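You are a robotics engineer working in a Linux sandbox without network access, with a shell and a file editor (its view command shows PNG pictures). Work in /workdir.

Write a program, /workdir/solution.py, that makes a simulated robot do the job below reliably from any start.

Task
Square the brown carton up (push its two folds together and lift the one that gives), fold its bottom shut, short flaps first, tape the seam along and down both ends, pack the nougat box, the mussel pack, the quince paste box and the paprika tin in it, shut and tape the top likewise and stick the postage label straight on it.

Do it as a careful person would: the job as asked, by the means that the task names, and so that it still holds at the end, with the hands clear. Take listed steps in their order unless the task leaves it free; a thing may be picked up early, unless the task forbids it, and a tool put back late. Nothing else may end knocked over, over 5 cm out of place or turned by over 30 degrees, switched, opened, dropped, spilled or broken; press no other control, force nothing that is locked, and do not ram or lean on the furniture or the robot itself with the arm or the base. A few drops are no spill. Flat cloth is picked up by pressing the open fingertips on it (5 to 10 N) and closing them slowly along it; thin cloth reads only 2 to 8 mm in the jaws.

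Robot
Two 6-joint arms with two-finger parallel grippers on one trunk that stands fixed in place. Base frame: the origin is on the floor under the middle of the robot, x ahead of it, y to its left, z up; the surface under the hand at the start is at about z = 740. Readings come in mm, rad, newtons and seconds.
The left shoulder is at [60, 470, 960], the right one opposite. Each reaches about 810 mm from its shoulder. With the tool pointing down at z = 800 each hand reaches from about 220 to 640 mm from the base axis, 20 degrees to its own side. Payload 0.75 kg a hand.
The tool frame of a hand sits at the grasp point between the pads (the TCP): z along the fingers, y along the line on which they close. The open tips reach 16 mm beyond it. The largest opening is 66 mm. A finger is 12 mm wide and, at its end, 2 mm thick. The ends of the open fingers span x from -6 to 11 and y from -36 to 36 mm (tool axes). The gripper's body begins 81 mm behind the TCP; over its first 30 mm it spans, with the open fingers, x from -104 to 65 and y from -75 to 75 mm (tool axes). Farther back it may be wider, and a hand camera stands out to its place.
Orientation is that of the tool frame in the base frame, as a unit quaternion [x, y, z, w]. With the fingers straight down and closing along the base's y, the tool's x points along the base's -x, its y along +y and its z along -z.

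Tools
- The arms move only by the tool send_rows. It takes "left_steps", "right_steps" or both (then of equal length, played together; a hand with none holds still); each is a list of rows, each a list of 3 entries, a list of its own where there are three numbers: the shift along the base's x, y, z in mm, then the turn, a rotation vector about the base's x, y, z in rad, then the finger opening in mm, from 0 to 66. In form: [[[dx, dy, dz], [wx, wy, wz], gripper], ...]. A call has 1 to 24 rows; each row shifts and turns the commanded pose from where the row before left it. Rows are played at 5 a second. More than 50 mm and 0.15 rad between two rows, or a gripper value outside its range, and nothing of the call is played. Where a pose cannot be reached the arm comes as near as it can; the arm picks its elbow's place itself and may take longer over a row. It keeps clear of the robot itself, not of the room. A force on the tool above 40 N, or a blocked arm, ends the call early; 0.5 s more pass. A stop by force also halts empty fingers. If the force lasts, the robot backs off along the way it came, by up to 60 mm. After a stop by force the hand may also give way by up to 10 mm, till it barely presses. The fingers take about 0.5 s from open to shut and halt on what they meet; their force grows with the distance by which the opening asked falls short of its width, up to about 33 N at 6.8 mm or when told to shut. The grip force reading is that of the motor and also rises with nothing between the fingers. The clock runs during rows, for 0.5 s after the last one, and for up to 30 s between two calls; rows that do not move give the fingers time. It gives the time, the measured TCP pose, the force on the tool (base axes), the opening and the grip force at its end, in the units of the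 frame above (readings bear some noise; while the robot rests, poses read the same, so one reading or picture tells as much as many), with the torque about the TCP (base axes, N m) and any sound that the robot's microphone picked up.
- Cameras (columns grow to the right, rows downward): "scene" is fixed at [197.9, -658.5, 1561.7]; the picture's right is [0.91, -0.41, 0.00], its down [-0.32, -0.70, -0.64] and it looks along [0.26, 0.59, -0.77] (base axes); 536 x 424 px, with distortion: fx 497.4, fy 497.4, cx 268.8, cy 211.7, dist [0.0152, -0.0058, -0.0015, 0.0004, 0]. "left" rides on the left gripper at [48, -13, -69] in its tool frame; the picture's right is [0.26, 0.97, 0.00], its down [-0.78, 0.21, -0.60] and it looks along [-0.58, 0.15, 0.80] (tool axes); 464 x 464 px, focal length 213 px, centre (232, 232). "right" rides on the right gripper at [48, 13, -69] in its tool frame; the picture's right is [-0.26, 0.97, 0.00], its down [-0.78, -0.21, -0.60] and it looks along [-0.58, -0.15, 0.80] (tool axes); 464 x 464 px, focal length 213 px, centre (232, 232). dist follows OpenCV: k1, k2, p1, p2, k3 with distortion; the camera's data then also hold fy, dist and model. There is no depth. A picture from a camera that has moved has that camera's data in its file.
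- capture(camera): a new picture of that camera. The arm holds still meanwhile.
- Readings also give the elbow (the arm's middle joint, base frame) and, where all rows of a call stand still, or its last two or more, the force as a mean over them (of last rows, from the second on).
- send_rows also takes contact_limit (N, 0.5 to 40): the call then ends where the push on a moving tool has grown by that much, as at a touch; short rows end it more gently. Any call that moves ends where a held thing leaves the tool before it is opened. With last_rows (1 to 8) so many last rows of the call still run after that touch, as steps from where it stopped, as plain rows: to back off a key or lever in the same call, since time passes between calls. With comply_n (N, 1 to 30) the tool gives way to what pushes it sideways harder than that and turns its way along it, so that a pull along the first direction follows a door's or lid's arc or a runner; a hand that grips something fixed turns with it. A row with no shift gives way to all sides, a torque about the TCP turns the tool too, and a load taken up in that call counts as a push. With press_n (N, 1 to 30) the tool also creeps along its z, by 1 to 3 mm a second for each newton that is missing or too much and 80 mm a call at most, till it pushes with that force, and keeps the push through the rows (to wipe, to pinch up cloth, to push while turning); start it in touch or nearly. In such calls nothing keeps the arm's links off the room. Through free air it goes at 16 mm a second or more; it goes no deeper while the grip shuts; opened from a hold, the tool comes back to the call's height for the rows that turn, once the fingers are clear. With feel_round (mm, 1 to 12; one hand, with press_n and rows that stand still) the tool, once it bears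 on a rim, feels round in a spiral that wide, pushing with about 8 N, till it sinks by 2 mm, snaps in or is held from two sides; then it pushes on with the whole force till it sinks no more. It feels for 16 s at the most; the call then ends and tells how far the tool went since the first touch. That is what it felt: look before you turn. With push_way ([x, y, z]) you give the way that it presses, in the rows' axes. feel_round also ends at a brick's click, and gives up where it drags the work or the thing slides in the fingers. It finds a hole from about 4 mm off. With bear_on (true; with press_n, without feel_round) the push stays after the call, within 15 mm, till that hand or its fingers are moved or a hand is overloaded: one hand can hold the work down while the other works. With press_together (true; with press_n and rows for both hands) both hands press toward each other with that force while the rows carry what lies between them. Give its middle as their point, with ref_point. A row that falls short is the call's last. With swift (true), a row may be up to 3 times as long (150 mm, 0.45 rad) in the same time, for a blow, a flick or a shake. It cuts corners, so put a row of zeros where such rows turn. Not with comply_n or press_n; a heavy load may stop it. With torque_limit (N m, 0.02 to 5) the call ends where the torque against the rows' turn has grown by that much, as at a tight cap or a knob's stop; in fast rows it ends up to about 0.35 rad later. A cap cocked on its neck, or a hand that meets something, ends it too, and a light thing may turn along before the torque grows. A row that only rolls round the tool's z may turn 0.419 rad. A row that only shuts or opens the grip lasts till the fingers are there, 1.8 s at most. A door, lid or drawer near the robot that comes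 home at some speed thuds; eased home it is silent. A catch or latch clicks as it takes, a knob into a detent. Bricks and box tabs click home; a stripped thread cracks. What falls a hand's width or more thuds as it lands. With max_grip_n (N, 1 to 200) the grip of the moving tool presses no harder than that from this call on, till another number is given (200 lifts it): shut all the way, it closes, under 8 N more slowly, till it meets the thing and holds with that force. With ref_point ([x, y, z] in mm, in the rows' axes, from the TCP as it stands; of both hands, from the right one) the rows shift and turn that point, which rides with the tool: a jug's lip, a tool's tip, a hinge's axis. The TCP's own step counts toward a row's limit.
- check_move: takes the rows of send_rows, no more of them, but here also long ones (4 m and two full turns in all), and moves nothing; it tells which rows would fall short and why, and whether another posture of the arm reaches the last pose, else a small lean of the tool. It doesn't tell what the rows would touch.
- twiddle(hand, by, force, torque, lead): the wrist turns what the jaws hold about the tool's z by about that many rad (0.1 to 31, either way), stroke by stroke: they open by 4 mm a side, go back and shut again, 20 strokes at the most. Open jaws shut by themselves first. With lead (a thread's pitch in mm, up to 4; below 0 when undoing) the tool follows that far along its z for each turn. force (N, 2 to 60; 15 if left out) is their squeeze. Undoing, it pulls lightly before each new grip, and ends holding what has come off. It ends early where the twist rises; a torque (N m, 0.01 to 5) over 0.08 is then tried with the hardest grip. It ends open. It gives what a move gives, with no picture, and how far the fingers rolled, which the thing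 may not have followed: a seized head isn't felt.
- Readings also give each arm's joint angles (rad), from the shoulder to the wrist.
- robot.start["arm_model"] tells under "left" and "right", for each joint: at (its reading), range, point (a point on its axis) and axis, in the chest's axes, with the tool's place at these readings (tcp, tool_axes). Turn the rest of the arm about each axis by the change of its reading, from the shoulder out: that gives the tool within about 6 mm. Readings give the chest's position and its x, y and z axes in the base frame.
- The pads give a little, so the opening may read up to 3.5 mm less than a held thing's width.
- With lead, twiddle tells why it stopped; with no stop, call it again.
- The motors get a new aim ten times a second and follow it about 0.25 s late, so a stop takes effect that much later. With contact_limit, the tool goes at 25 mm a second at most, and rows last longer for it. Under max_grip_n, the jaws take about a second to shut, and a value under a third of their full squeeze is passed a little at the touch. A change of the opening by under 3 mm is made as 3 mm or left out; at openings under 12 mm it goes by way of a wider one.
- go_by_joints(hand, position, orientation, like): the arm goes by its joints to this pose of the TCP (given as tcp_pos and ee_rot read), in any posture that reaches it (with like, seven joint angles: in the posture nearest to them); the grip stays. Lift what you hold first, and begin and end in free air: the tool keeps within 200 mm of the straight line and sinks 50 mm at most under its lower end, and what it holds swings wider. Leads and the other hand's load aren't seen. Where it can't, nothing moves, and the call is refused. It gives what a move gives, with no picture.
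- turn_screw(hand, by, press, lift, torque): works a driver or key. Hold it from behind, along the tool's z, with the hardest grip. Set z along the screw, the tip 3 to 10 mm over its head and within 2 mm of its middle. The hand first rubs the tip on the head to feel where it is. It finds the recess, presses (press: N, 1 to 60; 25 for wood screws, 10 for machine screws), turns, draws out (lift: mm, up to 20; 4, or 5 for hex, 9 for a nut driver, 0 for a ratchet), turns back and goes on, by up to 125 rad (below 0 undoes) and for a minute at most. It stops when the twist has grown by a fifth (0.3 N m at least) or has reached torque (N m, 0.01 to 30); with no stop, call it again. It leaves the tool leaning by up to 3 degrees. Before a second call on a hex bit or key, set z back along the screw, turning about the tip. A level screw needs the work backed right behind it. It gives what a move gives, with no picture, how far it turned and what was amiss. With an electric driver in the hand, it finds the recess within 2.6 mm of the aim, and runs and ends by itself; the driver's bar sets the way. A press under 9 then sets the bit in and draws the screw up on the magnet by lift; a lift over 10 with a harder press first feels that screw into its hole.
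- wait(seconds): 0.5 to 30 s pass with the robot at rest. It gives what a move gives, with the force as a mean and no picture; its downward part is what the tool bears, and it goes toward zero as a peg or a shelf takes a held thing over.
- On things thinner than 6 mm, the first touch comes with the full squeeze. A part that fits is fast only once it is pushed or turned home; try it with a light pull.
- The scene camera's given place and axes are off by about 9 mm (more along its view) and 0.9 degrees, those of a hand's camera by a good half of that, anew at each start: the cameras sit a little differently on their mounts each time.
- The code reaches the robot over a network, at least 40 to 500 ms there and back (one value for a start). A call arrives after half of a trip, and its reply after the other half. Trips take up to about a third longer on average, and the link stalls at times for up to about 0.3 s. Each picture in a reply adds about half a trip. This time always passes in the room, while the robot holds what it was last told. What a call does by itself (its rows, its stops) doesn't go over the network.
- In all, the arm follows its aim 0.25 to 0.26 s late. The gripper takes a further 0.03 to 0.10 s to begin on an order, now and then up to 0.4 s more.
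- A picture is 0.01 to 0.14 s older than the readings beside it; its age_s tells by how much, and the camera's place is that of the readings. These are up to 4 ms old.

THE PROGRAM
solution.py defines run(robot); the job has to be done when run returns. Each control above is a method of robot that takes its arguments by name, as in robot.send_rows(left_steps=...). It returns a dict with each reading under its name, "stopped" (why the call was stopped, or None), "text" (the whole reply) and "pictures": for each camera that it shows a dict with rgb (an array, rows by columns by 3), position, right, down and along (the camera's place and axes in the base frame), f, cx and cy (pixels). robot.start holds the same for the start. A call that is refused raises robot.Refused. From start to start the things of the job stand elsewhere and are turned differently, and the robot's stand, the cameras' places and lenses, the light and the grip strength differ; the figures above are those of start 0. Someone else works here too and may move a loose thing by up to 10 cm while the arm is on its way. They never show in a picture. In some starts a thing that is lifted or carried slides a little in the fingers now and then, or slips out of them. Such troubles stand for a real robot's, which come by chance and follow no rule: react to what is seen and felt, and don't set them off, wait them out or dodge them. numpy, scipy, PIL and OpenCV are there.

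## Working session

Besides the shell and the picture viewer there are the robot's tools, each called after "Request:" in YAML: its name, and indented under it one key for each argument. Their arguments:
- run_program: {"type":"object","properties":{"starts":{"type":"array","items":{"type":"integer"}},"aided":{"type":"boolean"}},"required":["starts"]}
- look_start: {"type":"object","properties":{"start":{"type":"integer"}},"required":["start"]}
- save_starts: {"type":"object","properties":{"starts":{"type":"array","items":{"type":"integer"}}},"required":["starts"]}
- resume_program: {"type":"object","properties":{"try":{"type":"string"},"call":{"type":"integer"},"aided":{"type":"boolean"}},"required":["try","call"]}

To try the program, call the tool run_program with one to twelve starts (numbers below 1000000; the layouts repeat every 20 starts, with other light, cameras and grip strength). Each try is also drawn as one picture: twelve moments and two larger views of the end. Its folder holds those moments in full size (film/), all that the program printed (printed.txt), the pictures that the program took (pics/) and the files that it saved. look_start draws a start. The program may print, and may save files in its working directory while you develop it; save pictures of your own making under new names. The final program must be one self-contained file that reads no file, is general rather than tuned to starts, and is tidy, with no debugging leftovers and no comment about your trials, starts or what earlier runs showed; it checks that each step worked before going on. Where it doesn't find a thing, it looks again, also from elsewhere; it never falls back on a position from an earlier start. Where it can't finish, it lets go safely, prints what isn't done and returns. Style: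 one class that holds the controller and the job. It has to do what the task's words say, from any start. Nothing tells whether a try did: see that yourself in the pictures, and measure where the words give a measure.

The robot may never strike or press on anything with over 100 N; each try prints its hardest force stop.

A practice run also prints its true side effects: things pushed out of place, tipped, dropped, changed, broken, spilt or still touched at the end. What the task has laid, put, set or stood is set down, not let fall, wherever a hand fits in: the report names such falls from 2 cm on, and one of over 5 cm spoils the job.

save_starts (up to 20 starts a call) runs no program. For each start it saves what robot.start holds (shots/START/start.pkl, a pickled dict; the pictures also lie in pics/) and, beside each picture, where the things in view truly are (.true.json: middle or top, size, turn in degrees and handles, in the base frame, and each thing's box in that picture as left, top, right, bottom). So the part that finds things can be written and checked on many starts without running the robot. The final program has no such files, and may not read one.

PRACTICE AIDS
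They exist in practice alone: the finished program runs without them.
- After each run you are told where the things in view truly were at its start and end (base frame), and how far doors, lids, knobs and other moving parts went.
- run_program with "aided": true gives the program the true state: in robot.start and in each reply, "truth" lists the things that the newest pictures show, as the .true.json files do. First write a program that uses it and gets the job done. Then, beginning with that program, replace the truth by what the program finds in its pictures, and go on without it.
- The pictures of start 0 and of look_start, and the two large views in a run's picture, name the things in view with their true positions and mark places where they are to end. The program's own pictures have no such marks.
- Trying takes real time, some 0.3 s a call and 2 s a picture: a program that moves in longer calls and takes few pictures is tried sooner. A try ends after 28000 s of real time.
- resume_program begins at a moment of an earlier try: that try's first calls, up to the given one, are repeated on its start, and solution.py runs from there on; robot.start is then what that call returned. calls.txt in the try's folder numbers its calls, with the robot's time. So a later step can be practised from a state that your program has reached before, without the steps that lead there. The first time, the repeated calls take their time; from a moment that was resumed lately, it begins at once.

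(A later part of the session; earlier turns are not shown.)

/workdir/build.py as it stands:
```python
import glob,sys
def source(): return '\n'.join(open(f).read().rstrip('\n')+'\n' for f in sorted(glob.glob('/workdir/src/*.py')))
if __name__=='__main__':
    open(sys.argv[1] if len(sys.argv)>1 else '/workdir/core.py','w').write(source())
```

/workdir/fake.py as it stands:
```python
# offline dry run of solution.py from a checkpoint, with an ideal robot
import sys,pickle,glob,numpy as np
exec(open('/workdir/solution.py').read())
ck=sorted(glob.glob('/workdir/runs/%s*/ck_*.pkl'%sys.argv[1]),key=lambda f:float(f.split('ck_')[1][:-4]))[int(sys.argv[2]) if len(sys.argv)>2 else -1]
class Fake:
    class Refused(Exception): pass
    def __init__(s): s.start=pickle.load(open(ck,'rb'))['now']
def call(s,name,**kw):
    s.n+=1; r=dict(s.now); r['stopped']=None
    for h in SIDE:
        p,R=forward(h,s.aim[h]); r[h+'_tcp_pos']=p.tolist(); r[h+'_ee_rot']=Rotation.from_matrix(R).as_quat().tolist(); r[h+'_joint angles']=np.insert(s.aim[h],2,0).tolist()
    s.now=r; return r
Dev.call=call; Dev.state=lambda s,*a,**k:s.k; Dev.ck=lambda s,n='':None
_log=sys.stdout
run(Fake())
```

View /workdir/v/a.png

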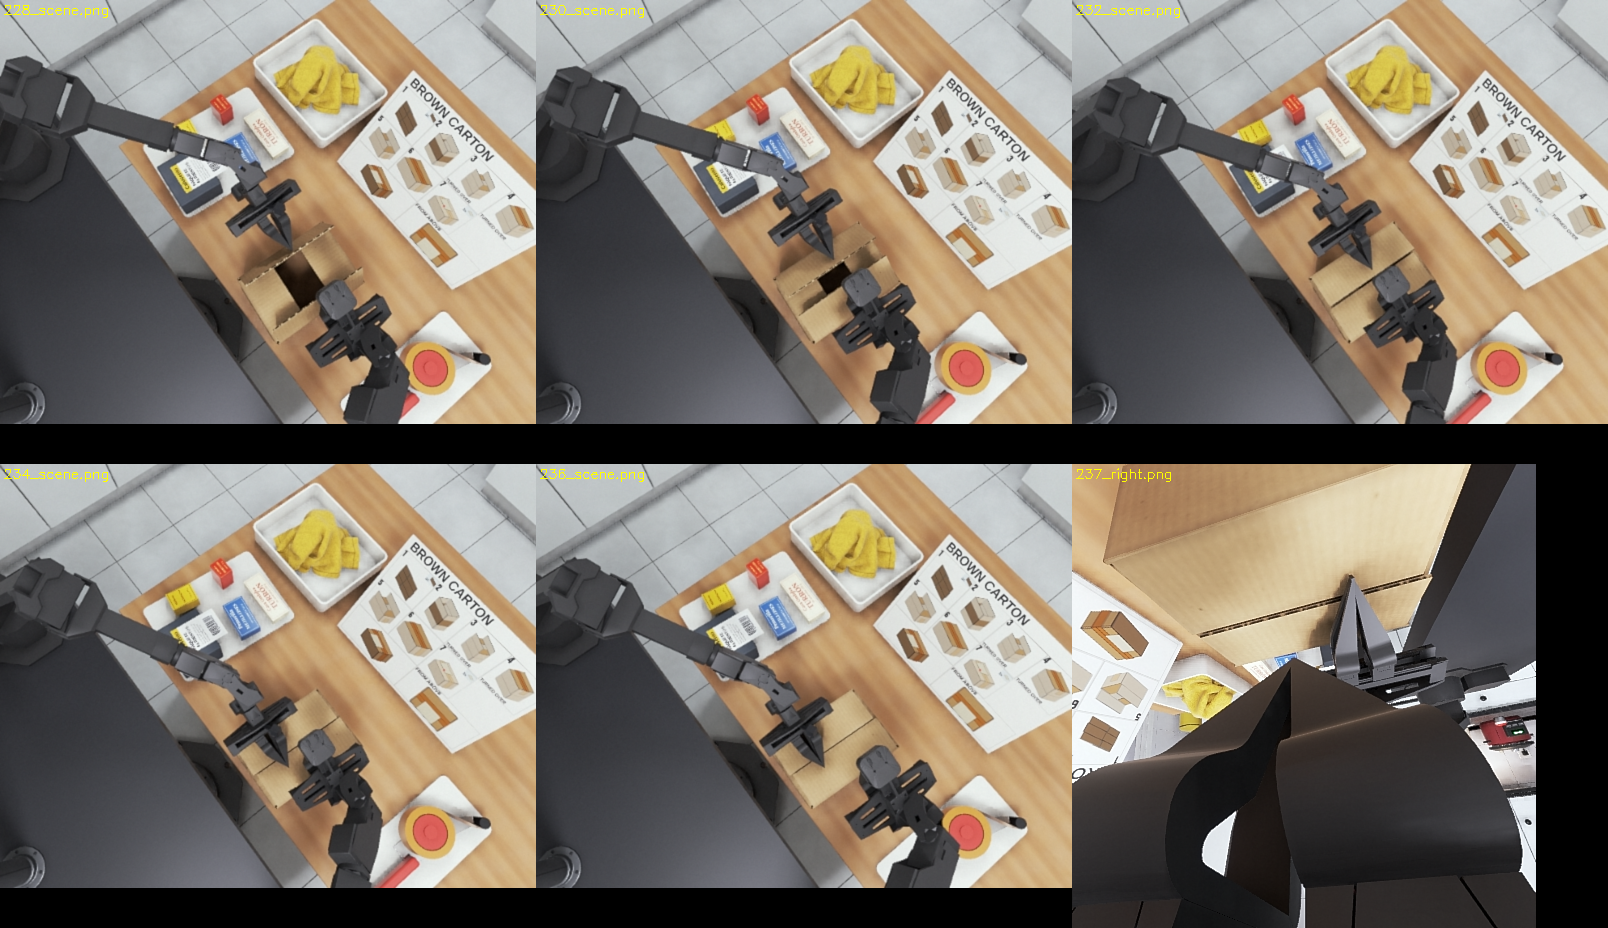

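```bash
cd /workdir && ls && wc -l src/* dev.py st1.py fake.py && cat src/00_head.py src/10_math.py src/15_carton.py
```

```text
__pycache__
an1.py
an2.py
an3.py
an4.py
an5.py
an6.py
an7.py
build.py
cam.py
core.py
dev.py
exp_buckle.py
fake.py
last.sh
lay.py
lib.py
mont.py
pics
runs
shots
solution.py
src
st1.py
start0
tr.py
v
   33 src/00_head.py
  151 src/10_math.py
   47 src/15_carton.py
  311 src/20_motion.py
  102 dev.py
  415 st1.py
   15 fake.py
 1074 total
"""Squares up a flat carton, shuts and tapes its bottom, packs it, seals it and labels it.

Lengths are in mm and poses are true poses in the base frame: the joint readings plus
offsets that the program finds from its own pictures.
"""
import itertools
from types import SimpleNamespace as Record

import cv2
import numpy as np
from scipy.optimize import least_squares
from scipy.sparse.csgraph import dijkstra
from scipy.spatial.transform import Rotation

X, Y, Z = np.eye(3)
SIDE = {"left": -1.0, "right": 1.0}
OTHER = {"left": "right", "right": "left"}
TABLE = 740.0

# The arms.
LOW = np.array([-3.054, -1.815, 0.035, -3.054, -1.832, -3.054])
HIGH = np.array([3.054, 1.221, 3.106, 3.054, 2.199, 3.054])
UPPER_ARM, ELBOW_BEND, FOREARM, HAND = np.hypot(300, 60), np.arctan2(60, 300), 300.0, 199.7
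JOINT_COST = np.array([1.5, 1.5, 1.2, 0.6, 0.7, 0.5])
TIP = np.array([0.0, 0.0, 16.0])
OPEN = 66.0


# The carton: its inner size, its flaps and its board. Walls go front, right, back, left; ends go bottom, top.
LENGTH, WIDTH, FLAP, BOARD = 210.0, 145.0, 73.0, 3.7
FRONT, RIGHT, BACK, LEFT = range(4)
BOTTOM, TOP = range(2)
HINGE = (48.5, 45.0, 48.5, 45.0)

def vec(*values):
    return np.array(values, float)


def norm(v):
    return np.linalg.norm(v, axis=-1)


def unit(v):
    v = np.asarray(v, float)
    return v / norm(v)[..., None]


def wrap(angle, period=2 * np.pi):
    return (angle + period / 2) % period - period / 2


def turn(rotvec):
    rotvec = np.asarray(rotvec, float)
    return Rotation.from_rotvec(rotvec.reshape(-1, 3)).as_matrix().reshape(rotvec.shape + (3,))


def spin(axis, degrees):
    return turn(np.radians(degrees)[..., None] * unit(axis))


def rotvec(rot):
    return Rotation.from_matrix(rot.reshape(-1, 3, 3)).as_rotvec().reshape(rot.shape[:-1])


def heading(v):
    return np.degrees(np.arctan2(v[1], v[0]))


def frame(z, x=None, y=None):
    """The rotation with this z axis and its x (or y) axis as near as can be to the one given."""
    z = unit(z)
    x = np.cross(y, z) if x is None else np.asarray(x, float)
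    x = unit(x - z * (x * z).sum(-1, keepdims=True))
    return np.stack([x, np.cross(z, x), z + 0 * x], -1)


def about(axis, angle):
    """Rotations about a coordinate axis (0, 1 or 2), for an array of angles in rad."""
    rot = np.zeros(np.shape(angle) + (3, 3))
    i, j = (axis + 1) % 3, (axis + 2) % 3
    rot[..., axis, axis] = 1
    rot[..., i, i] = rot[..., j, j] = np.cos(angle)
    rot[..., j, i] = np.sin(angle)
    rot[..., i, j] = -rot[..., j, i]
    return rot


def shoulder(hand):
    return vec(60, -470 * SIDE[hand], 960)


def links(hand, q):
    """Elbow, wrist, TCP and tool rotation for joint angles q (any number of them at once)."""
    s = SIDE[hand]
    base = about(2, s * q[..., 0])
    elbow = shoulder(hand) + UPPER_ARM * (base @ about(1, q[..., 1] + ELBOW_BEND))[..., 2]
    fore = base @ about(1, q[..., 1] + q[..., 2])
    wrist = elbow + FOREARM * fore[..., 2]
    rot = fore @ about(2, s * q[..., 3]) @ about(1, q[..., 4]) @ about(2, s * q[..., 5])
    return elbow, wrist, wrist + HAND * rot[..., 2], rot


def forward(hand, q):
    return links(hand, q)[2:]


def inverse(hand, pos, rot, flipped=False):
    """Joint angles for tool poses, NaN where the pose is too far."""
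    s = SIDE[hand]
    w = pos - HAND * rot[..., 2] - shoulder(hand)
    cos = ((w * w).sum(-1) - UPPER_ARM ** 2 - FOREARM ** 2) / (2 * UPPER_ARM * FOREARM)
    bend = np.arccos(np.clip(cos, -1, 1))
    q1 = np.arctan2(w[..., 1], w[..., 0])
    q2 = (np.arctan2(np.hypot(w[..., 0], w[..., 1]), w[..., 2]) - ELBOW_BEND
          - np.arctan2(FOREARM * np.sin(bend), UPPER_ARM + FOREARM * np.cos(bend)))
    q3 = bend + ELBOW_BEND
    m = np.swapaxes(about(2, q1) @ about(1, q2 + q3), -1, -2) @ rot
    q4 = wrap(s * np.arctan2(m[..., 1, 2], m[..., 0, 2]) + np.pi * flipped)
    q5 = np.arccos(np.clip(m[..., 2, 2], -1, 1)) * (-1 if flipped else 1)
    q6 = wrap(s * np.arctan2(m[..., 2, 1], -m[..., 2, 0]) + np.pi * flipped)
    q = np.stack([s * q1, q2, q3, q4, q5, q6], -1)
    return np.where(np.abs(cos)[..., None] <= 1, q, np.nan)


def joint_drag(hand, q):
    """How far each joint sags under the arm's weight, and how far its friction makes it trail (rad)."""
    elbow, wrist, _, rot = links(hand, q)
    lever = 0.35 * elbow + 0.65 * wrist + 32 * rot[:, 2] - shoulder(hand)
    weight = np.hypot(lever[0], lever[1]) / 400
    return vec(0, 26 * weight, 4, 0, 1, 0) / 1000, vec(3.6, 7.5 + 13 * weight, 7.2, 3.6, 4.5, 4.3) / 1000


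def between(start, end, count):
    """Poses after start up to end, in count even steps."""
    part = np.arange(1, count + 1)[:, None] / count
    swing = rotvec(end[1] @ start[1].T)
    return start[0] + part * (end[0] - start[0]), turn(part * swing) @ start[1]


def box(centre, size, rot=None, corner=0.0):
    """A box whose edges along its z are rounded by corner."""
    return Record(centre=np.array(centre, float), half=np.array(size, float) / 2,
                  rot=np.eye(3) if rot is None else rot, corner=corner)


def box_distance(b, points):
    def outside(s, t):
        return np.hypot(np.maximum(s, 0), np.maximum(t, 0)) + np.minimum(np.maximum(s, t), 0)

    d = np.abs((points - b.centre) @ b.rot) - b.half
    return outside(outside(d[..., 0] + b.corner, d[..., 1] + b.corner) - b.corner, d[..., 2])


def gun_boxes(pos, rot):
    """The tape gun's roll, handle and head; its x points from the handle to the roller."""
    parts = {"gun roll": ((35, 9, 0), (108, 108, 58), 54), "gun handle": ((-87, -18, -3), (134, 24, 34), 0),
             "gun head": ((112, -30, 0), (84, 66, 58), 20)}
    return {name: box(pos + rot @ vec(*at), size, rot, corner) for name, (at, size, corner) in parts.items()}


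def fill(b, radius):
    """Balls (x, y, z, radius) that roughly fill a box."""
    radius = min(radius, max(b.half.min(), 5.0))
    spans = np.maximum(b.half - radius, 0)
    axes = [np.linspace(-s, s, int(np.ceil(s / radius * 1.2)) + 1) for s in spans]
    points = np.array(list(itertools.product(*axes))) @ b.rot.T + b.centre
    return np.column_stack([points, np.full(len(points), radius)])


def hand_balls(hand, opening):
    """Balls that fill the fingers, and balls that fill the rest of the hand, in the tool frame."""
    fingers, body = [], []
    for side in (-1, 1):
        for z in (15, 6, -4, -15, -27, -40):
            radius, half = 1 + (16 - z) * 0.197, 5 + (16 - z) * 0.41
            fingers += [(x * (half - radius), side * (opening / 2 + radius), z, radius) for x in (-1, 0, 1)]
        body += [(x, side * (opening / 2 + 12), -64, 14) for x in (-9, 9)]
        body += [(-95, side * 15, -107, 10), (-95, side * 15, -133, 10)]
    body += [(x, y, -91, 12) for x in (-24, 14) for y in np.linspace(-64, 64, 7)]
    body += [(x, 13 * SIDE[hand], -84, 16) for x in (34, 51)]
    body += [(x, 0, -120, 25) for x in (-45, -78)]
    body += [(0, 0, z, 35) for z in (-120, -155, -190, -220)]
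    return np.array(fingers, float), np.array(body, float)


def tilted(tilt, azimuth):
    """The direction that leans from straight down by tilt toward azimuth (degrees)."""
    t, a = np.radians(np.broadcast_arrays(tilt, azimuth))
    return np.stack([np.sin(t) * np.cos(a), np.sin(t) * np.sin(a), -np.cos(t)], -1)


def grid(*axes):
    return [values.ravel() for values in np.meshgrid(*axes, indexing="ij")]


def changed(record, **changes):
    return Record(**{**vars(record), **changes})


def wall(carton, index):
    """A wall's inner middle, its direction round the carton, its outward normal and its length.

    The carton's x runs along the front wall and its y from the bottom to the top; its angle is
    that of the fold between the front and the left wall, near 0 when flat and 90 when square.
    """
    u, axis, n = carton.rot.T
    e = u * np.cos(np.radians(carton.angle)) + n * np.sin(np.radians(carton.angle))
    along, middle, length = [(u, -e * WIDTH, LENGTH), (e, u * LENGTH, WIDTH),
                             (-u, e * WIDTH, LENGTH), (-e, -u * LENGTH, WIDTH)][index]
    return Record(middle=carton.pos + middle / 2, along=along, out=np.cross(axis, along), length=length)


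def flap(carton, end, index, angle=None):
    """A flap's hinge, the way from there to its edge and its outward normal, folded in by angle."""
    w, up = wall(carton, index), carton.rot[:, 1] * (2 * end - 1)
    angle = np.radians(carton.flaps[end, index] if angle is None else angle)
    return Record(hinge=w.middle + HINGE[index] * up, along=w.along, length=w.length - 4,
                  way=up * np.cos(angle) - w.out * np.sin(angle), out=w.out * np.cos(angle) + up * np.sin(angle))


def carton_boxes(carton):
    boxes = {}
    for index in range(4):
        w = wall(carton, index)
        boxes[f"carton wall {index}"] = box(w.middle + w.out * BOARD / 2, (w.length, 2 * HINGE[index], BOARD),
                                            frame(w.out, x=w.along))
        for end in (BOTTOM, TOP):
            f = flap(carton, end, index)
            boxes[f"carton flap {end}{index}"] = box(f.hinge + f.way * FLAP / 2 + f.out * BOARD / 2,
                                                     (f.length, FLAP, BOARD), frame(f.out, x=f.along))
    return boxes
```

```bash
cd /workdir && cat src/20_motion.py dev.py
```

```text
class Packer:
    """The arms' controller, the eyes and the job."""

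    def __init__(self, robot):
        self.robot = robot
        self.now = robot.start
        self.rng = np.random.default_rng(0)
        self.offset = {h: np.zeros(6) for h in SIDE}
        self.grip = {h: OPEN for h in SIDE}
        self.load = {h: np.zeros((0, 4)) for h in SIDE}
        self.aim, self.slip, self.trim, self.sent = {}, {}, {}, {}
        for hand in SIDE:
            self.restart(hand)
        self.world = {"table": box((600, 0, TABLE - 50), (2000, 2400, 100)),
                      "stand": box((0, 0, 730), (350, 1400, 200))}
        self.setup()

    # ------------------------------------------------------------------ readings

    def call(self, name, **arguments):
        reply = getattr(self.robot, name)(**arguments)
        if "t" in reply:
            self.now = reply
        return reply

    def reading(self, hand):
        """The joint angles as read, freed of their noise by the steadier reading of the tool's pose."""
        rough = np.delete(np.array(self.now[hand + "_joint angles"], float), 2)
        fine = inverse(hand, *self.read_pose(hand), rough[4] < 0)
        return fine if np.abs(fine - rough).max() < 0.02 else rough

    def read_pose(self, hand):
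        return (np.array(self.now[hand + "_tcp_pos"], float),
                Rotation.from_quat(self.now[hand + "_ee_rot"]).as_matrix())

    def joints(self, hand):
        return self.reading(hand) + self.offset[hand]

    def pose(self, hand):
        """Where the tool is."""
        return forward(hand, self.joints(hand))

    def goal(self, hand):
        """Where the tool was last told to be."""
        return forward(hand, self.aim[hand] + self.offset[hand])

    def force(self, hand):
        return np.array(self.now[hand + "_force"], float)

    def gap(self, hand):
        return self.now[hand + "_finger_gap"]

    def restart(self, hand):
        """Takes the arm to be told to stay where it is, as it is after a stop."""
        self.aim[hand] = self.reading(hand)
        self.slip[hand], self.trim[hand] = np.zeros(6), np.zeros(6)
        self.sent[hand] = forward(hand, self.aim[hand] - joint_drag(hand, self.aim[hand])[0])

    # ------------------------------------------------------------------ moving

    def command(self, hand, q):
        """Aims at true joint angles q and gives the angles to command for them."""
        aim = q - self.offset[hand]
        step = aim - self.aim[hand]
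        sag, friction = joint_drag(hand, aim)
        self.slip[hand] = np.clip(self.slip[hand] + step / 0.001, -1, 1)
        self.trim[hand] = self.trim[hand] * np.exp(-np.abs(step) / 0.25)
        self.aim[hand] = aim
        return aim - sag + self.slip[hand] * friction + self.trim[hand]

    def follow(self, paths, grips=None, **options):
        """Plays joint paths (one row each entry) of one or both hands; tells whether they ran out."""
        self.grip.update(grips or {})
        rows = {hand: [] for hand in paths}
        for i in range(max(map(len, paths.values()))):
            poses = {h: forward(h, self.command(h, path[min(i, len(path) - 1)])) for h, path in paths.items()}
            size = max(max(norm(pos - self.sent[h][0]) / 49, norm(rotvec(rot @ self.sent[h][1].T)) / 0.147)
                       for h, (pos, rot) in poses.items())
            for hand, pose in poses.items():
                for pos, rot in zip(*between(self.sent[hand], pose, int(size) + 1)):
                    shift = np.round(pos - self.sent[hand][0], 1)
                    swing = np.round(rotvec(rot @ self.sent[hand][1].T), 3)
                    self.sent[hand] = self.sent[hand][0] + shift, turn(swing) @ self.sent[hand][1]
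                    rows[hand].append([shift.tolist(), swing.tolist(), float(self.grip[hand])])
        for first in range(0, len(rows[hand]), 24):
            reply = self.call("send_rows", **{h + "_steps": r[first:first + 24] for h, r in rows.items()}, **options)
            short = [h for h in paths if any(key.startswith(h + " hand out of reach") for key in reply)]
            if reply["stopped"] or short:
                for hand in SIDE if reply["stopped"] else paths:
                    self.restart(hand)
                return False
        return True

    def solve(self, hand, pos, rot):
        """The joint path for a row of tool poses, in the wrist's present posture."""
        path = inverse(hand, np.asarray(pos, float), rot, self.aim[hand][4] + self.offset[hand][4] < 0)
        if np.isnan(path).any():
            raise RuntimeError(f"the {hand} hand cannot reach")
        return path

    def line(self, hand, points, rots=None, step=25.0, swing=0.1):
        """The joint path along straight lines through TCP points (with rotations, if it turns)."""
        last = self.goal(hand)
        points = np.reshape(points, (-1, 3))
        rots = np.broadcast_to(last[1] if rots is None else rots, (len(points), 3, 3))
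        parts = []
        for pose in zip(points, rots):
            count = max(norm(pose[0] - last[0]) / step, norm(rotvec(pose[1] @ last[1].T)) / swing, 1)
            parts.append(self.solve(hand, *between(last, pose, int(np.ceil(count - 1e-6)))))
            last = pose
        return np.concatenate(parts)

    def glide(self, hand, points, rots=None, step=25.0, grip=None, **options):
        grips = None if grip is None else {hand: grip}
        return self.follow({hand: self.line(hand, points, rots, step)}, grips, **options)

    def shift(self, hand, by, **options):
        return self.glide(hand, self.goal(hand)[0] + by, **options)

    def together(self, poses, count, grips=None, **options):
        """Moves both hands along straight lines in the same count of rows."""
        return self.follow({h: self.solve(h, *between(self.goal(h), pose, count)) for h, pose in poses.items()},
                           grips, **options)

    def set_grip(self, hand, opening, rows=3, **options):
        return self.follow({hand: [self.aim[hand] + self.offset[hand]] * rows}, {hand: opening}, **options)

    def settle(self, *hands, tolerance=2.0):
        """Nudges hands in free air until they stand where they were told to."""
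        for _ in range(3):
            paths = {}
            for hand in hands:
                if norm(self.pose(hand)[0] - self.goal(hand)[0]) > tolerance:
                    error = self.reading(hand) - self.aim[hand]
                    error = np.where(np.abs(error) > vec(1.5, 1.5, 2, 4, 4, 6) / 1000, np.clip(error, -0.04, 0.04), 0)
                    way = np.where(error == 0, self.slip[hand], -np.sign(error))
                    # A joint that must turn back is led short, so that it does not overshoot.
                    short = 0.2 * (way - self.slip[hand]) * joint_drag(hand, self.aim[hand])[1]
                    self.trim[hand], self.slip[hand] = self.trim[hand] - error - short, way
                    paths[hand] = [self.aim[hand] + self.offset[hand]] * 2
            if not paths:
                return
            self.follow(paths)

    # ------------------------------------------------------------------ planning

    def balls(self, hand, q, opening=None):
        """Centres and radii of balls that fill the arm, and how many of them (the first) may touch things."""
        fingers, body = hand_balls(hand, self.grip[hand] if opening is None else opening)
        local = np.vstack([self.load[hand], fingers, body])
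        elbow, wrist, pos, rot = links(hand, q)
        part = np.linspace(0, 0.85, 6)[:, None]
        centres = np.concatenate([pos[..., None, :] + local[:, :3] @ np.swapaxes(rot, -1, -2),
                                  elbow[..., None, :] + part * (wrist - elbow)[..., None, :]], -2)
        return centres, np.r_[local[:, 3], np.full(6, 38.0)], len(local) - len(body)

    def clearance(self, hand, q, opening=None, touch=(), ignore=(), other=None):
        """How far the arm stays from everything at each of the joint vectors q.

        The fingers and what they hold may meet the things named in touch. The other arm is taken
        to stand at the joint angles other, or where it is.
        """
        centres, radii, soft = self.balls(hand, q, opening)
        lowest, highest = centres.reshape(-1, 3).min(0) - 100, centres.reshape(-1, 3).max(0) + 100
        room = np.full(q.shape[:-1], 60.0)
        for name, b in self.world.items():
            span = np.abs(b.rot) @ b.half
            if name.startswith(tuple(ignore)) or (b.centre + span < lowest).any() or (b.centre - span > highest).any():
                continue
            first = soft if name.startswith(tuple(touch)) else 0
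            room = np.minimum(room, (box_distance(b, centres[..., first:, :]) - radii[first:]).min(-1))
        if "arm" not in ignore:
            theirs, their_radii, _ = self.balls(OTHER[hand], self.joints(OTHER[hand]) if other is None else other)
            near = ((theirs > lowest - 40) & (theirs < highest + 40)).all(-1)
            if near.any():
                theirs = theirs[near]
                square = (centres ** 2).sum(-1)[..., None] - 2 * centres @ theirs.T + (theirs ** 2).sum(-1)
                apart = np.sqrt(np.maximum(square, 0)) - radii[:, None] - their_radii[near]
                room = np.minimum(room, apart.min((-1, -2)) - 10)
        return room

    def choose(self, hand, pos, rot, cost=0.0, want=20.0, least=3.0, **contact):
        """Picks the best of several strokes, given as poses [option, waypoint].

        Gives a record with the option's index, its joint angles and its score (lower is better),
        or None if the arm can do none of them with the least clearance.
        """
        pos, rot = np.broadcast_arrays(np.asarray(pos, float)[..., None], rot)
        pos = pos[..., 0]
        count = len(pos)
        q = np.concatenate([inverse(hand, pos, rot, flipped) for flipped in (False, True)])
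        read = q - self.offset[hand]
        slack = np.minimum(read - LOW, HIGH - read).min((-1, -2))
        slack = np.minimum(slack, q[..., 2].min(-1) - ELBOW_BEND - 0.38)
        slack = np.minimum(slack, np.abs(read[..., 4]).min(-1) - 0.15)
        jump = np.abs(np.diff(q, axis=1)).max((-1, -2), initial=0)
        score = (np.tile(cost + np.zeros(count), 2) + 10 * np.maximum(0.3 - slack, 0)
                 + 0.3 * np.abs(q[:, 0] - self.joints(hand)) @ JOINT_COST)
        order = [i for i in np.argsort(score) if slack[i] > 0.05 and jump[i] < 1.2]
        best = None
        for first in range(0, len(order), 24):
            some = np.array(order[first:first + 24])
            if best and score[some[0]] > best.score:
                break
            room = self.clearance(hand, q[some], **contact).min(-1)
            total = np.where(room > least, score[some] + 0.4 * np.maximum(want - room, 0), np.inf)
            k = np.argmin(total)
            if total[k] < (best.score if best else np.inf):
                index = some[k] % count
                best = Record(index=index, q=q[some[k]], score=total[k], room=room[k], pos=pos[index], rot=rot[index])
        return best

    def route(self, hand, start, end, **contact):
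        """Joint waypoints from start to end that keep clear of everything."""
        ends = np.array([start, end])
        end_points = forward(hand, ends)[0]
        end_room = np.minimum(self.clearance(hand, ends, **contact), 20) - 3

        def clear(q):
            away = norm(forward(hand, q)[0][:, None] - end_points) + 60 * norm((q[:, None] - ends)[..., 3:])
            return self.clearance(hand, q, **contact) > np.minimum(end_room + 0.2 * away, 25).min(-1)

        def passable(a, b):
            return clear(np.linspace(a, b, int(np.abs(b - a) @ JOINT_COST / 0.07) + 3)).all()

        if passable(start, end):
            return [end]
        nodes = [start, end]
        for q in ends:
            pos, rot = forward(hand, q)
            ways = [Z, -rot[:, 2], unit(Z - rot[:, 2] + 1e-6), unit(shoulder(hand) + 400 * Z - pos)]
            lifted = pos + np.array([way * far for way in ways for far in (40, 90, 160, 250)])
            nodes += list(inverse(hand, lifted, np.broadcast_to(rot, (len(lifted), 3, 3)), q[4] < 0))
        nodes = np.array([q for q in nodes if not np.isnan(q).any()])
        for spread in (0.15, 0.3, 0.5):
            a, b = (nodes[self.rng.integers(len(nodes), size=90)] for _ in range(2))
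            mixed = a + self.rng.random((90, 1)) * (b - a) + self.rng.normal(0, spread, (90, 6))
            mixed[:, 1] -= self.rng.random(90) * 2 * spread
            extra = np.vstack([nodes[2:], mixed])
            read = extra - self.offset[hand]
            extra = extra[((read > LOW + 0.08) & (read < HIGH - 0.08)).all(-1) & (extra[:, 2] > 0.4)]
            nodes = np.vstack([ends, extra[clear(extra)]])
            length = norm((nodes[:, None] - nodes) * JOINT_COST) + 0.15
            length[0, 1] = length[1, 0] = np.inf
            passed = set()
            for _ in range(150):
                far, before = dijkstra(length + 0.15 * length ** 2, indices=1, return_predecessors=True)
                if np.isinf(far[0]):
                    break
                chain = [0]
                while chain[-1] != 1:
                    chain.append(before[chain[-1]])
                for i, j in zip(chain, chain[1:]):
                    if (i, j) not in passed and not passable(nodes[i], nodes[j]):
                        length[i, j] = length[j, i] = np.inf
                        break
                    passed.add((i, j))
                else:
                    return list(nodes[chain[1:]])
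        raise RuntimeError(f"no clear way for the {hand} arm")

    def by_joints(self, hand, q, depth=0):
        """One straight move in joint space, for where rows would meet the wrist's singularity."""
        before = self.aim[hand], self.slip[hand], self.trim[hand]
        command = self.command(hand, q)
        pos, rot = forward(hand, command)
        try:
            reply = self.call("go_by_joints", hand=hand, position=pos.tolist(), like=np.insert(command, 2, 0).tolist(),
                              orientation=Rotation.from_matrix(rot).as_quat().tolist())
        except self.robot.Refused:
            self.aim[hand], self.slip[hand], self.trim[hand] = before
            middle = (self.aim[hand] + self.offset[hand] + q) / 2
            if abs(middle[4]) < 0.15:
                middle[4] = np.copysign(0.15, middle[4])
            return depth < 3 and self.by_joints(hand, middle, depth + 1) and self.by_joints(hand, q, depth + 1)
        self.sent[hand] = pos, rot
        if reply["stopped"]:
            for h in SIDE:
                self.restart(h)
        return not reply["stopped"]

    def travel(self, hand, end, grip=None, pace=1.0, **contact):
        """Takes the arm through free air to the joint angles end."""
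        if grip is not None:
            contact["opening"] = max(grip, self.grip[hand])
            if grip != self.grip[hand] and self.clearance(hand, self.joints(hand), **contact) < 5:
                contact["opening"] = self.grip[hand]
                self.travel(hand, end, None, pace, **contact)
                self.set_grip(hand, grip)
                return
        grips = None if grip is None else {hand: grip}
        for _ in range(3):
            last, path, fine = self.aim[hand] + self.offset[hand], [], True
            for q in self.route(hand, last, end, **contact):
                wrist = vec(last[4], q[4]) - self.offset[hand][4]
                if wrist[0] * wrist[1] < 0 or np.abs(wrist).min() < 0.14:
                    fine = fine and (not path or self.follow({hand: path}, grips)) and self.by_joints(hand, q)
                    path = []
                else:
                    pos, rot = forward(hand, np.linspace(last, q, 11))
                    rows = max(norm(np.diff(pos, axis=0)).max() * 10 / 45, np.abs(q - last).max() / 0.16,
                               norm(rotvec(rot[1:] @ np.swapaxes(rot[:-1], 1, 2))).max() * 10 / 0.135)
                    path += list(np.linspace(last, q, int(rows / pace) + 2)[1:])
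                last = q
            if fine and self.follow({hand: path + [end]}, grips):
                if np.abs(self.joints(hand) - end).max() < 0.1:
                    return
                self.restart(hand)
        raise RuntimeError(f"the {hand} arm was stopped on its way")

import sys, glob, pickle, time, traceback, os
sys.path.insert(0,'/workdir')
import build
exec(compile(build.source(),'/workdir/core.py','exec'))
open('/workdir/core.py','w').write(build.source())
np.set_printoptions(suppress=True,precision=2,linewidth=200)
DQS={4:{'right':[1.8,.8,-.7,-4.1,-.6,2.3],'left':[.6,.3,-.8,-3.0,1.8,.3]},6:{'right':[.3,-.8,1.2,.3,-2.1,-.6],'left':[.5,.5,-.7,-1.3,.3,-.5]}}
_log=None
def say(*a):
    global _log
    if _log is None: _log=open('log.txt','w')
    print(*a,file=_log,flush=True)
I=lambda v:' '.join('%.0f'%x for x in np.ravel(v))
def carton_truth(truth,old=None):
    T={t['name'].replace('brown carton ',''):t for t in truth}
    ths=[T[n]['now'] if n[0] in 'lr' else 180-T[n]['now'] for n in T if n.endswith(' wall')]
    if not ths and old is None: return None
    th=ths[0] if ths else old.angle; e=vec(np.cos(np.radians(th)),0,np.sin(np.radians(th))); m=vec(e[2],0,-e[0])
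    C={'front':-72.5*e-1.85*Z,'back':72.5*e+1.85*Z,'left':-105*X-1.85*m,'right':105*X+1.85*m}
    P,Q=[],[]
    for n,t in T.items():
        w=n.split()
        if n=='brown carton': P.append(C['front']);Q.append(t['centre'])
        elif n.endswith(' wall'): P.append(C[w[0]]);Q.append(t['centre'])
        elif n.endswith(' flap'): P.append(C[w[0]]+Y*(48.5 if w[0] in('front','back') else 45)*(1 if w[1]=='top' else -1));Q.append(t['pivot'])
    P,Q=np.array(P),np.array(Q,float)
    if len(P)<3: return None
    R=Rotation.align_vectors(Q-Q.mean(0),P-P.mean(0))[0].as_matrix(); c=Q.mean(0)-R@P.mean(0)
    F=np.zeros((2,4)) if old is None else old.flaps.copy(); seen=np.zeros((2,4),bool)
    for n,t in T.items():
        if n.endswith(' flap'): ij=int(n.split()[1]=='top'),'frbl'.index(n[0]); F[ij]=t['now']; seen[ij]=True
    return Record(pos=c,rot=R,angle=th,flaps=F,seen=seen,res=np.abs(P@R.T+c-Q).max())
class Dev(Packer):
    verbose=True
    def __init__(s,robot,start=None):
        s.n=0; s.truth={}; s.last_truth=[]
        Packer.__init__(s,robot); s.take(robot.start)
        if start in DQS: s.offset={h:np.radians(DQS[start][h]) for h in SIDE}
        st=robot.start
        if st['t']>0:
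            for f in sorted(glob.glob('/workdir/runs/*/ck_%.2f.pkl'%st['t']))[::-1]:
                d=pickle.load(open(f,'rb'))
                if 'now' in d and all(np.allclose(d['now'][h+'_tcp_pos'],st[h+'_tcp_pos'],atol=.5) for h in SIDE):
                    d.pop('now'); s.__dict__.update(d); say('loaded',f); break
            else: print('NO CHECKPOINT'); raise SystemExit
    def setup(s): pass
    def sync(s):
        for h in SIDE: s.by_joints(h,s.joints(h))
    def ck(s,name=''):
        s.call('wait',seconds=.5)
        d={k:v for k,v in s.__dict__.items() if k not in('robot',)}
        pickle.dump(d,open('ck_%.2f.pkl'%s.now['t'],'wb')); print('CK',name,s.n); say('CK',name,'call',s.n,'t',s.now['t'])
    def take(s,r):
        if r.get('truth'): s.last_truth=r['truth']
        for t in r.get('truth',[]): s.truth[t['name']]=t
    def call(s,name,**kw):
        try: r=Packer.call(s,name,**kw)
        except s.robot.Refused as e: say('  REFUSED',name,e); raise
        s.n+=1
        if name=='capture': s.take(r)
        if r.get('stopped'): say('  STOPPED',r['stopped'][:110])
        for k in r:
            if 'heard' in k or 'out of reach' in k: say('  !',k[:30],r[k])
        return r
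    def rep(s,*hs,tag=''):
        out=[]
        for h in hs:
            p,R=s.pose(h); pc,Rc=s.goal(h)
            out.append(f"{h[0]} {I(p)} e {I(p-pc)} F {I(s.force(h))}"+(f" gap {s.gap(h)}" if s.grip[h]<66 else ''))
        say(f"[{s.n}]",tag,' | '.join(out))
    def follow(s,paths,*a,**k):
        r=Packer.follow(s,paths,*a,**k)
        if s.verbose: s.rep(*paths)
        return r
    def state(s,*cams,tag=''):
        tr=[]
        for c in cams or ('scene',): s.call('capture',camera=c); tr+=s.last_truth
        k=carton_truth(tr,getattr(s,'k',None))
        if k is None: say('   no carton'); return s.k
        say('   ',tag,'th %.1f'%k.angle,'c',I(k.pos),'u',k.rot[:,0],'a',k.rot[:,1],' | '.join(' '.join('%.0f'%v if ok else '.' for v,ok in zip(*r)) for r in zip(k.flaps,k.seen)))
        s.k=k; s.world.update(carton_boxes(k)); return k
    def true_world(s):
        for n,t in s.truth.items():
            if 'size' in t and 'centre' in t and 'carton' not in n and 'label'!=n[-5:]: s.world[n]=box(t['centre'],t['size'],spin(Z,t['yaw']))
    def world6(s):
        s.true_world()
        s.world['leaflet']=box((770,-180,873),(193,420,265)); s.world['basin']=box((770,225,800),(220,310,120))
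        s.world.pop('red tape gun',0); s.world.update(gun_boxes(vec(459,-477,777),np.eye(3))); s.world['gun board']=box((459,-477,744),(330,150,8))
def why(d,h,q,opening=None,touch=(),ignore=()):
    c,r,soft=d.balls(h,q,opening); out=[]
    for n,b in d.world.items():
        if n.startswith(tuple(ignore)): continue
        f=soft if n.startswith(tuple(touch)) else 0; D=box_distance(b,c[...,f:,:])-r[f:]; j,m=np.unravel_index(D.argmin(),D.shape)
        p,R=forward(h,q[j]); out.append((D.min(),n,j,I((c[j,m+f]-p)@R)))
    return '; '.join('%s %.0f @%d (%s)'%(n,x,j,l) for x,n,j,l in sorted(out)[:2])
_choose=Packer.choose
def choose_dev(s,hand,pos,rot,cost=0.0,want=20.0,least=3.0,**c):
    b=_choose(s,hand,pos,rot,cost,want,least,**c)
    if b is None: say('   no option')
    elif b.room<want-3: say('   tight:',why(s,hand,b.q,**c))
    return b
Dev.choose=choose_dev
```

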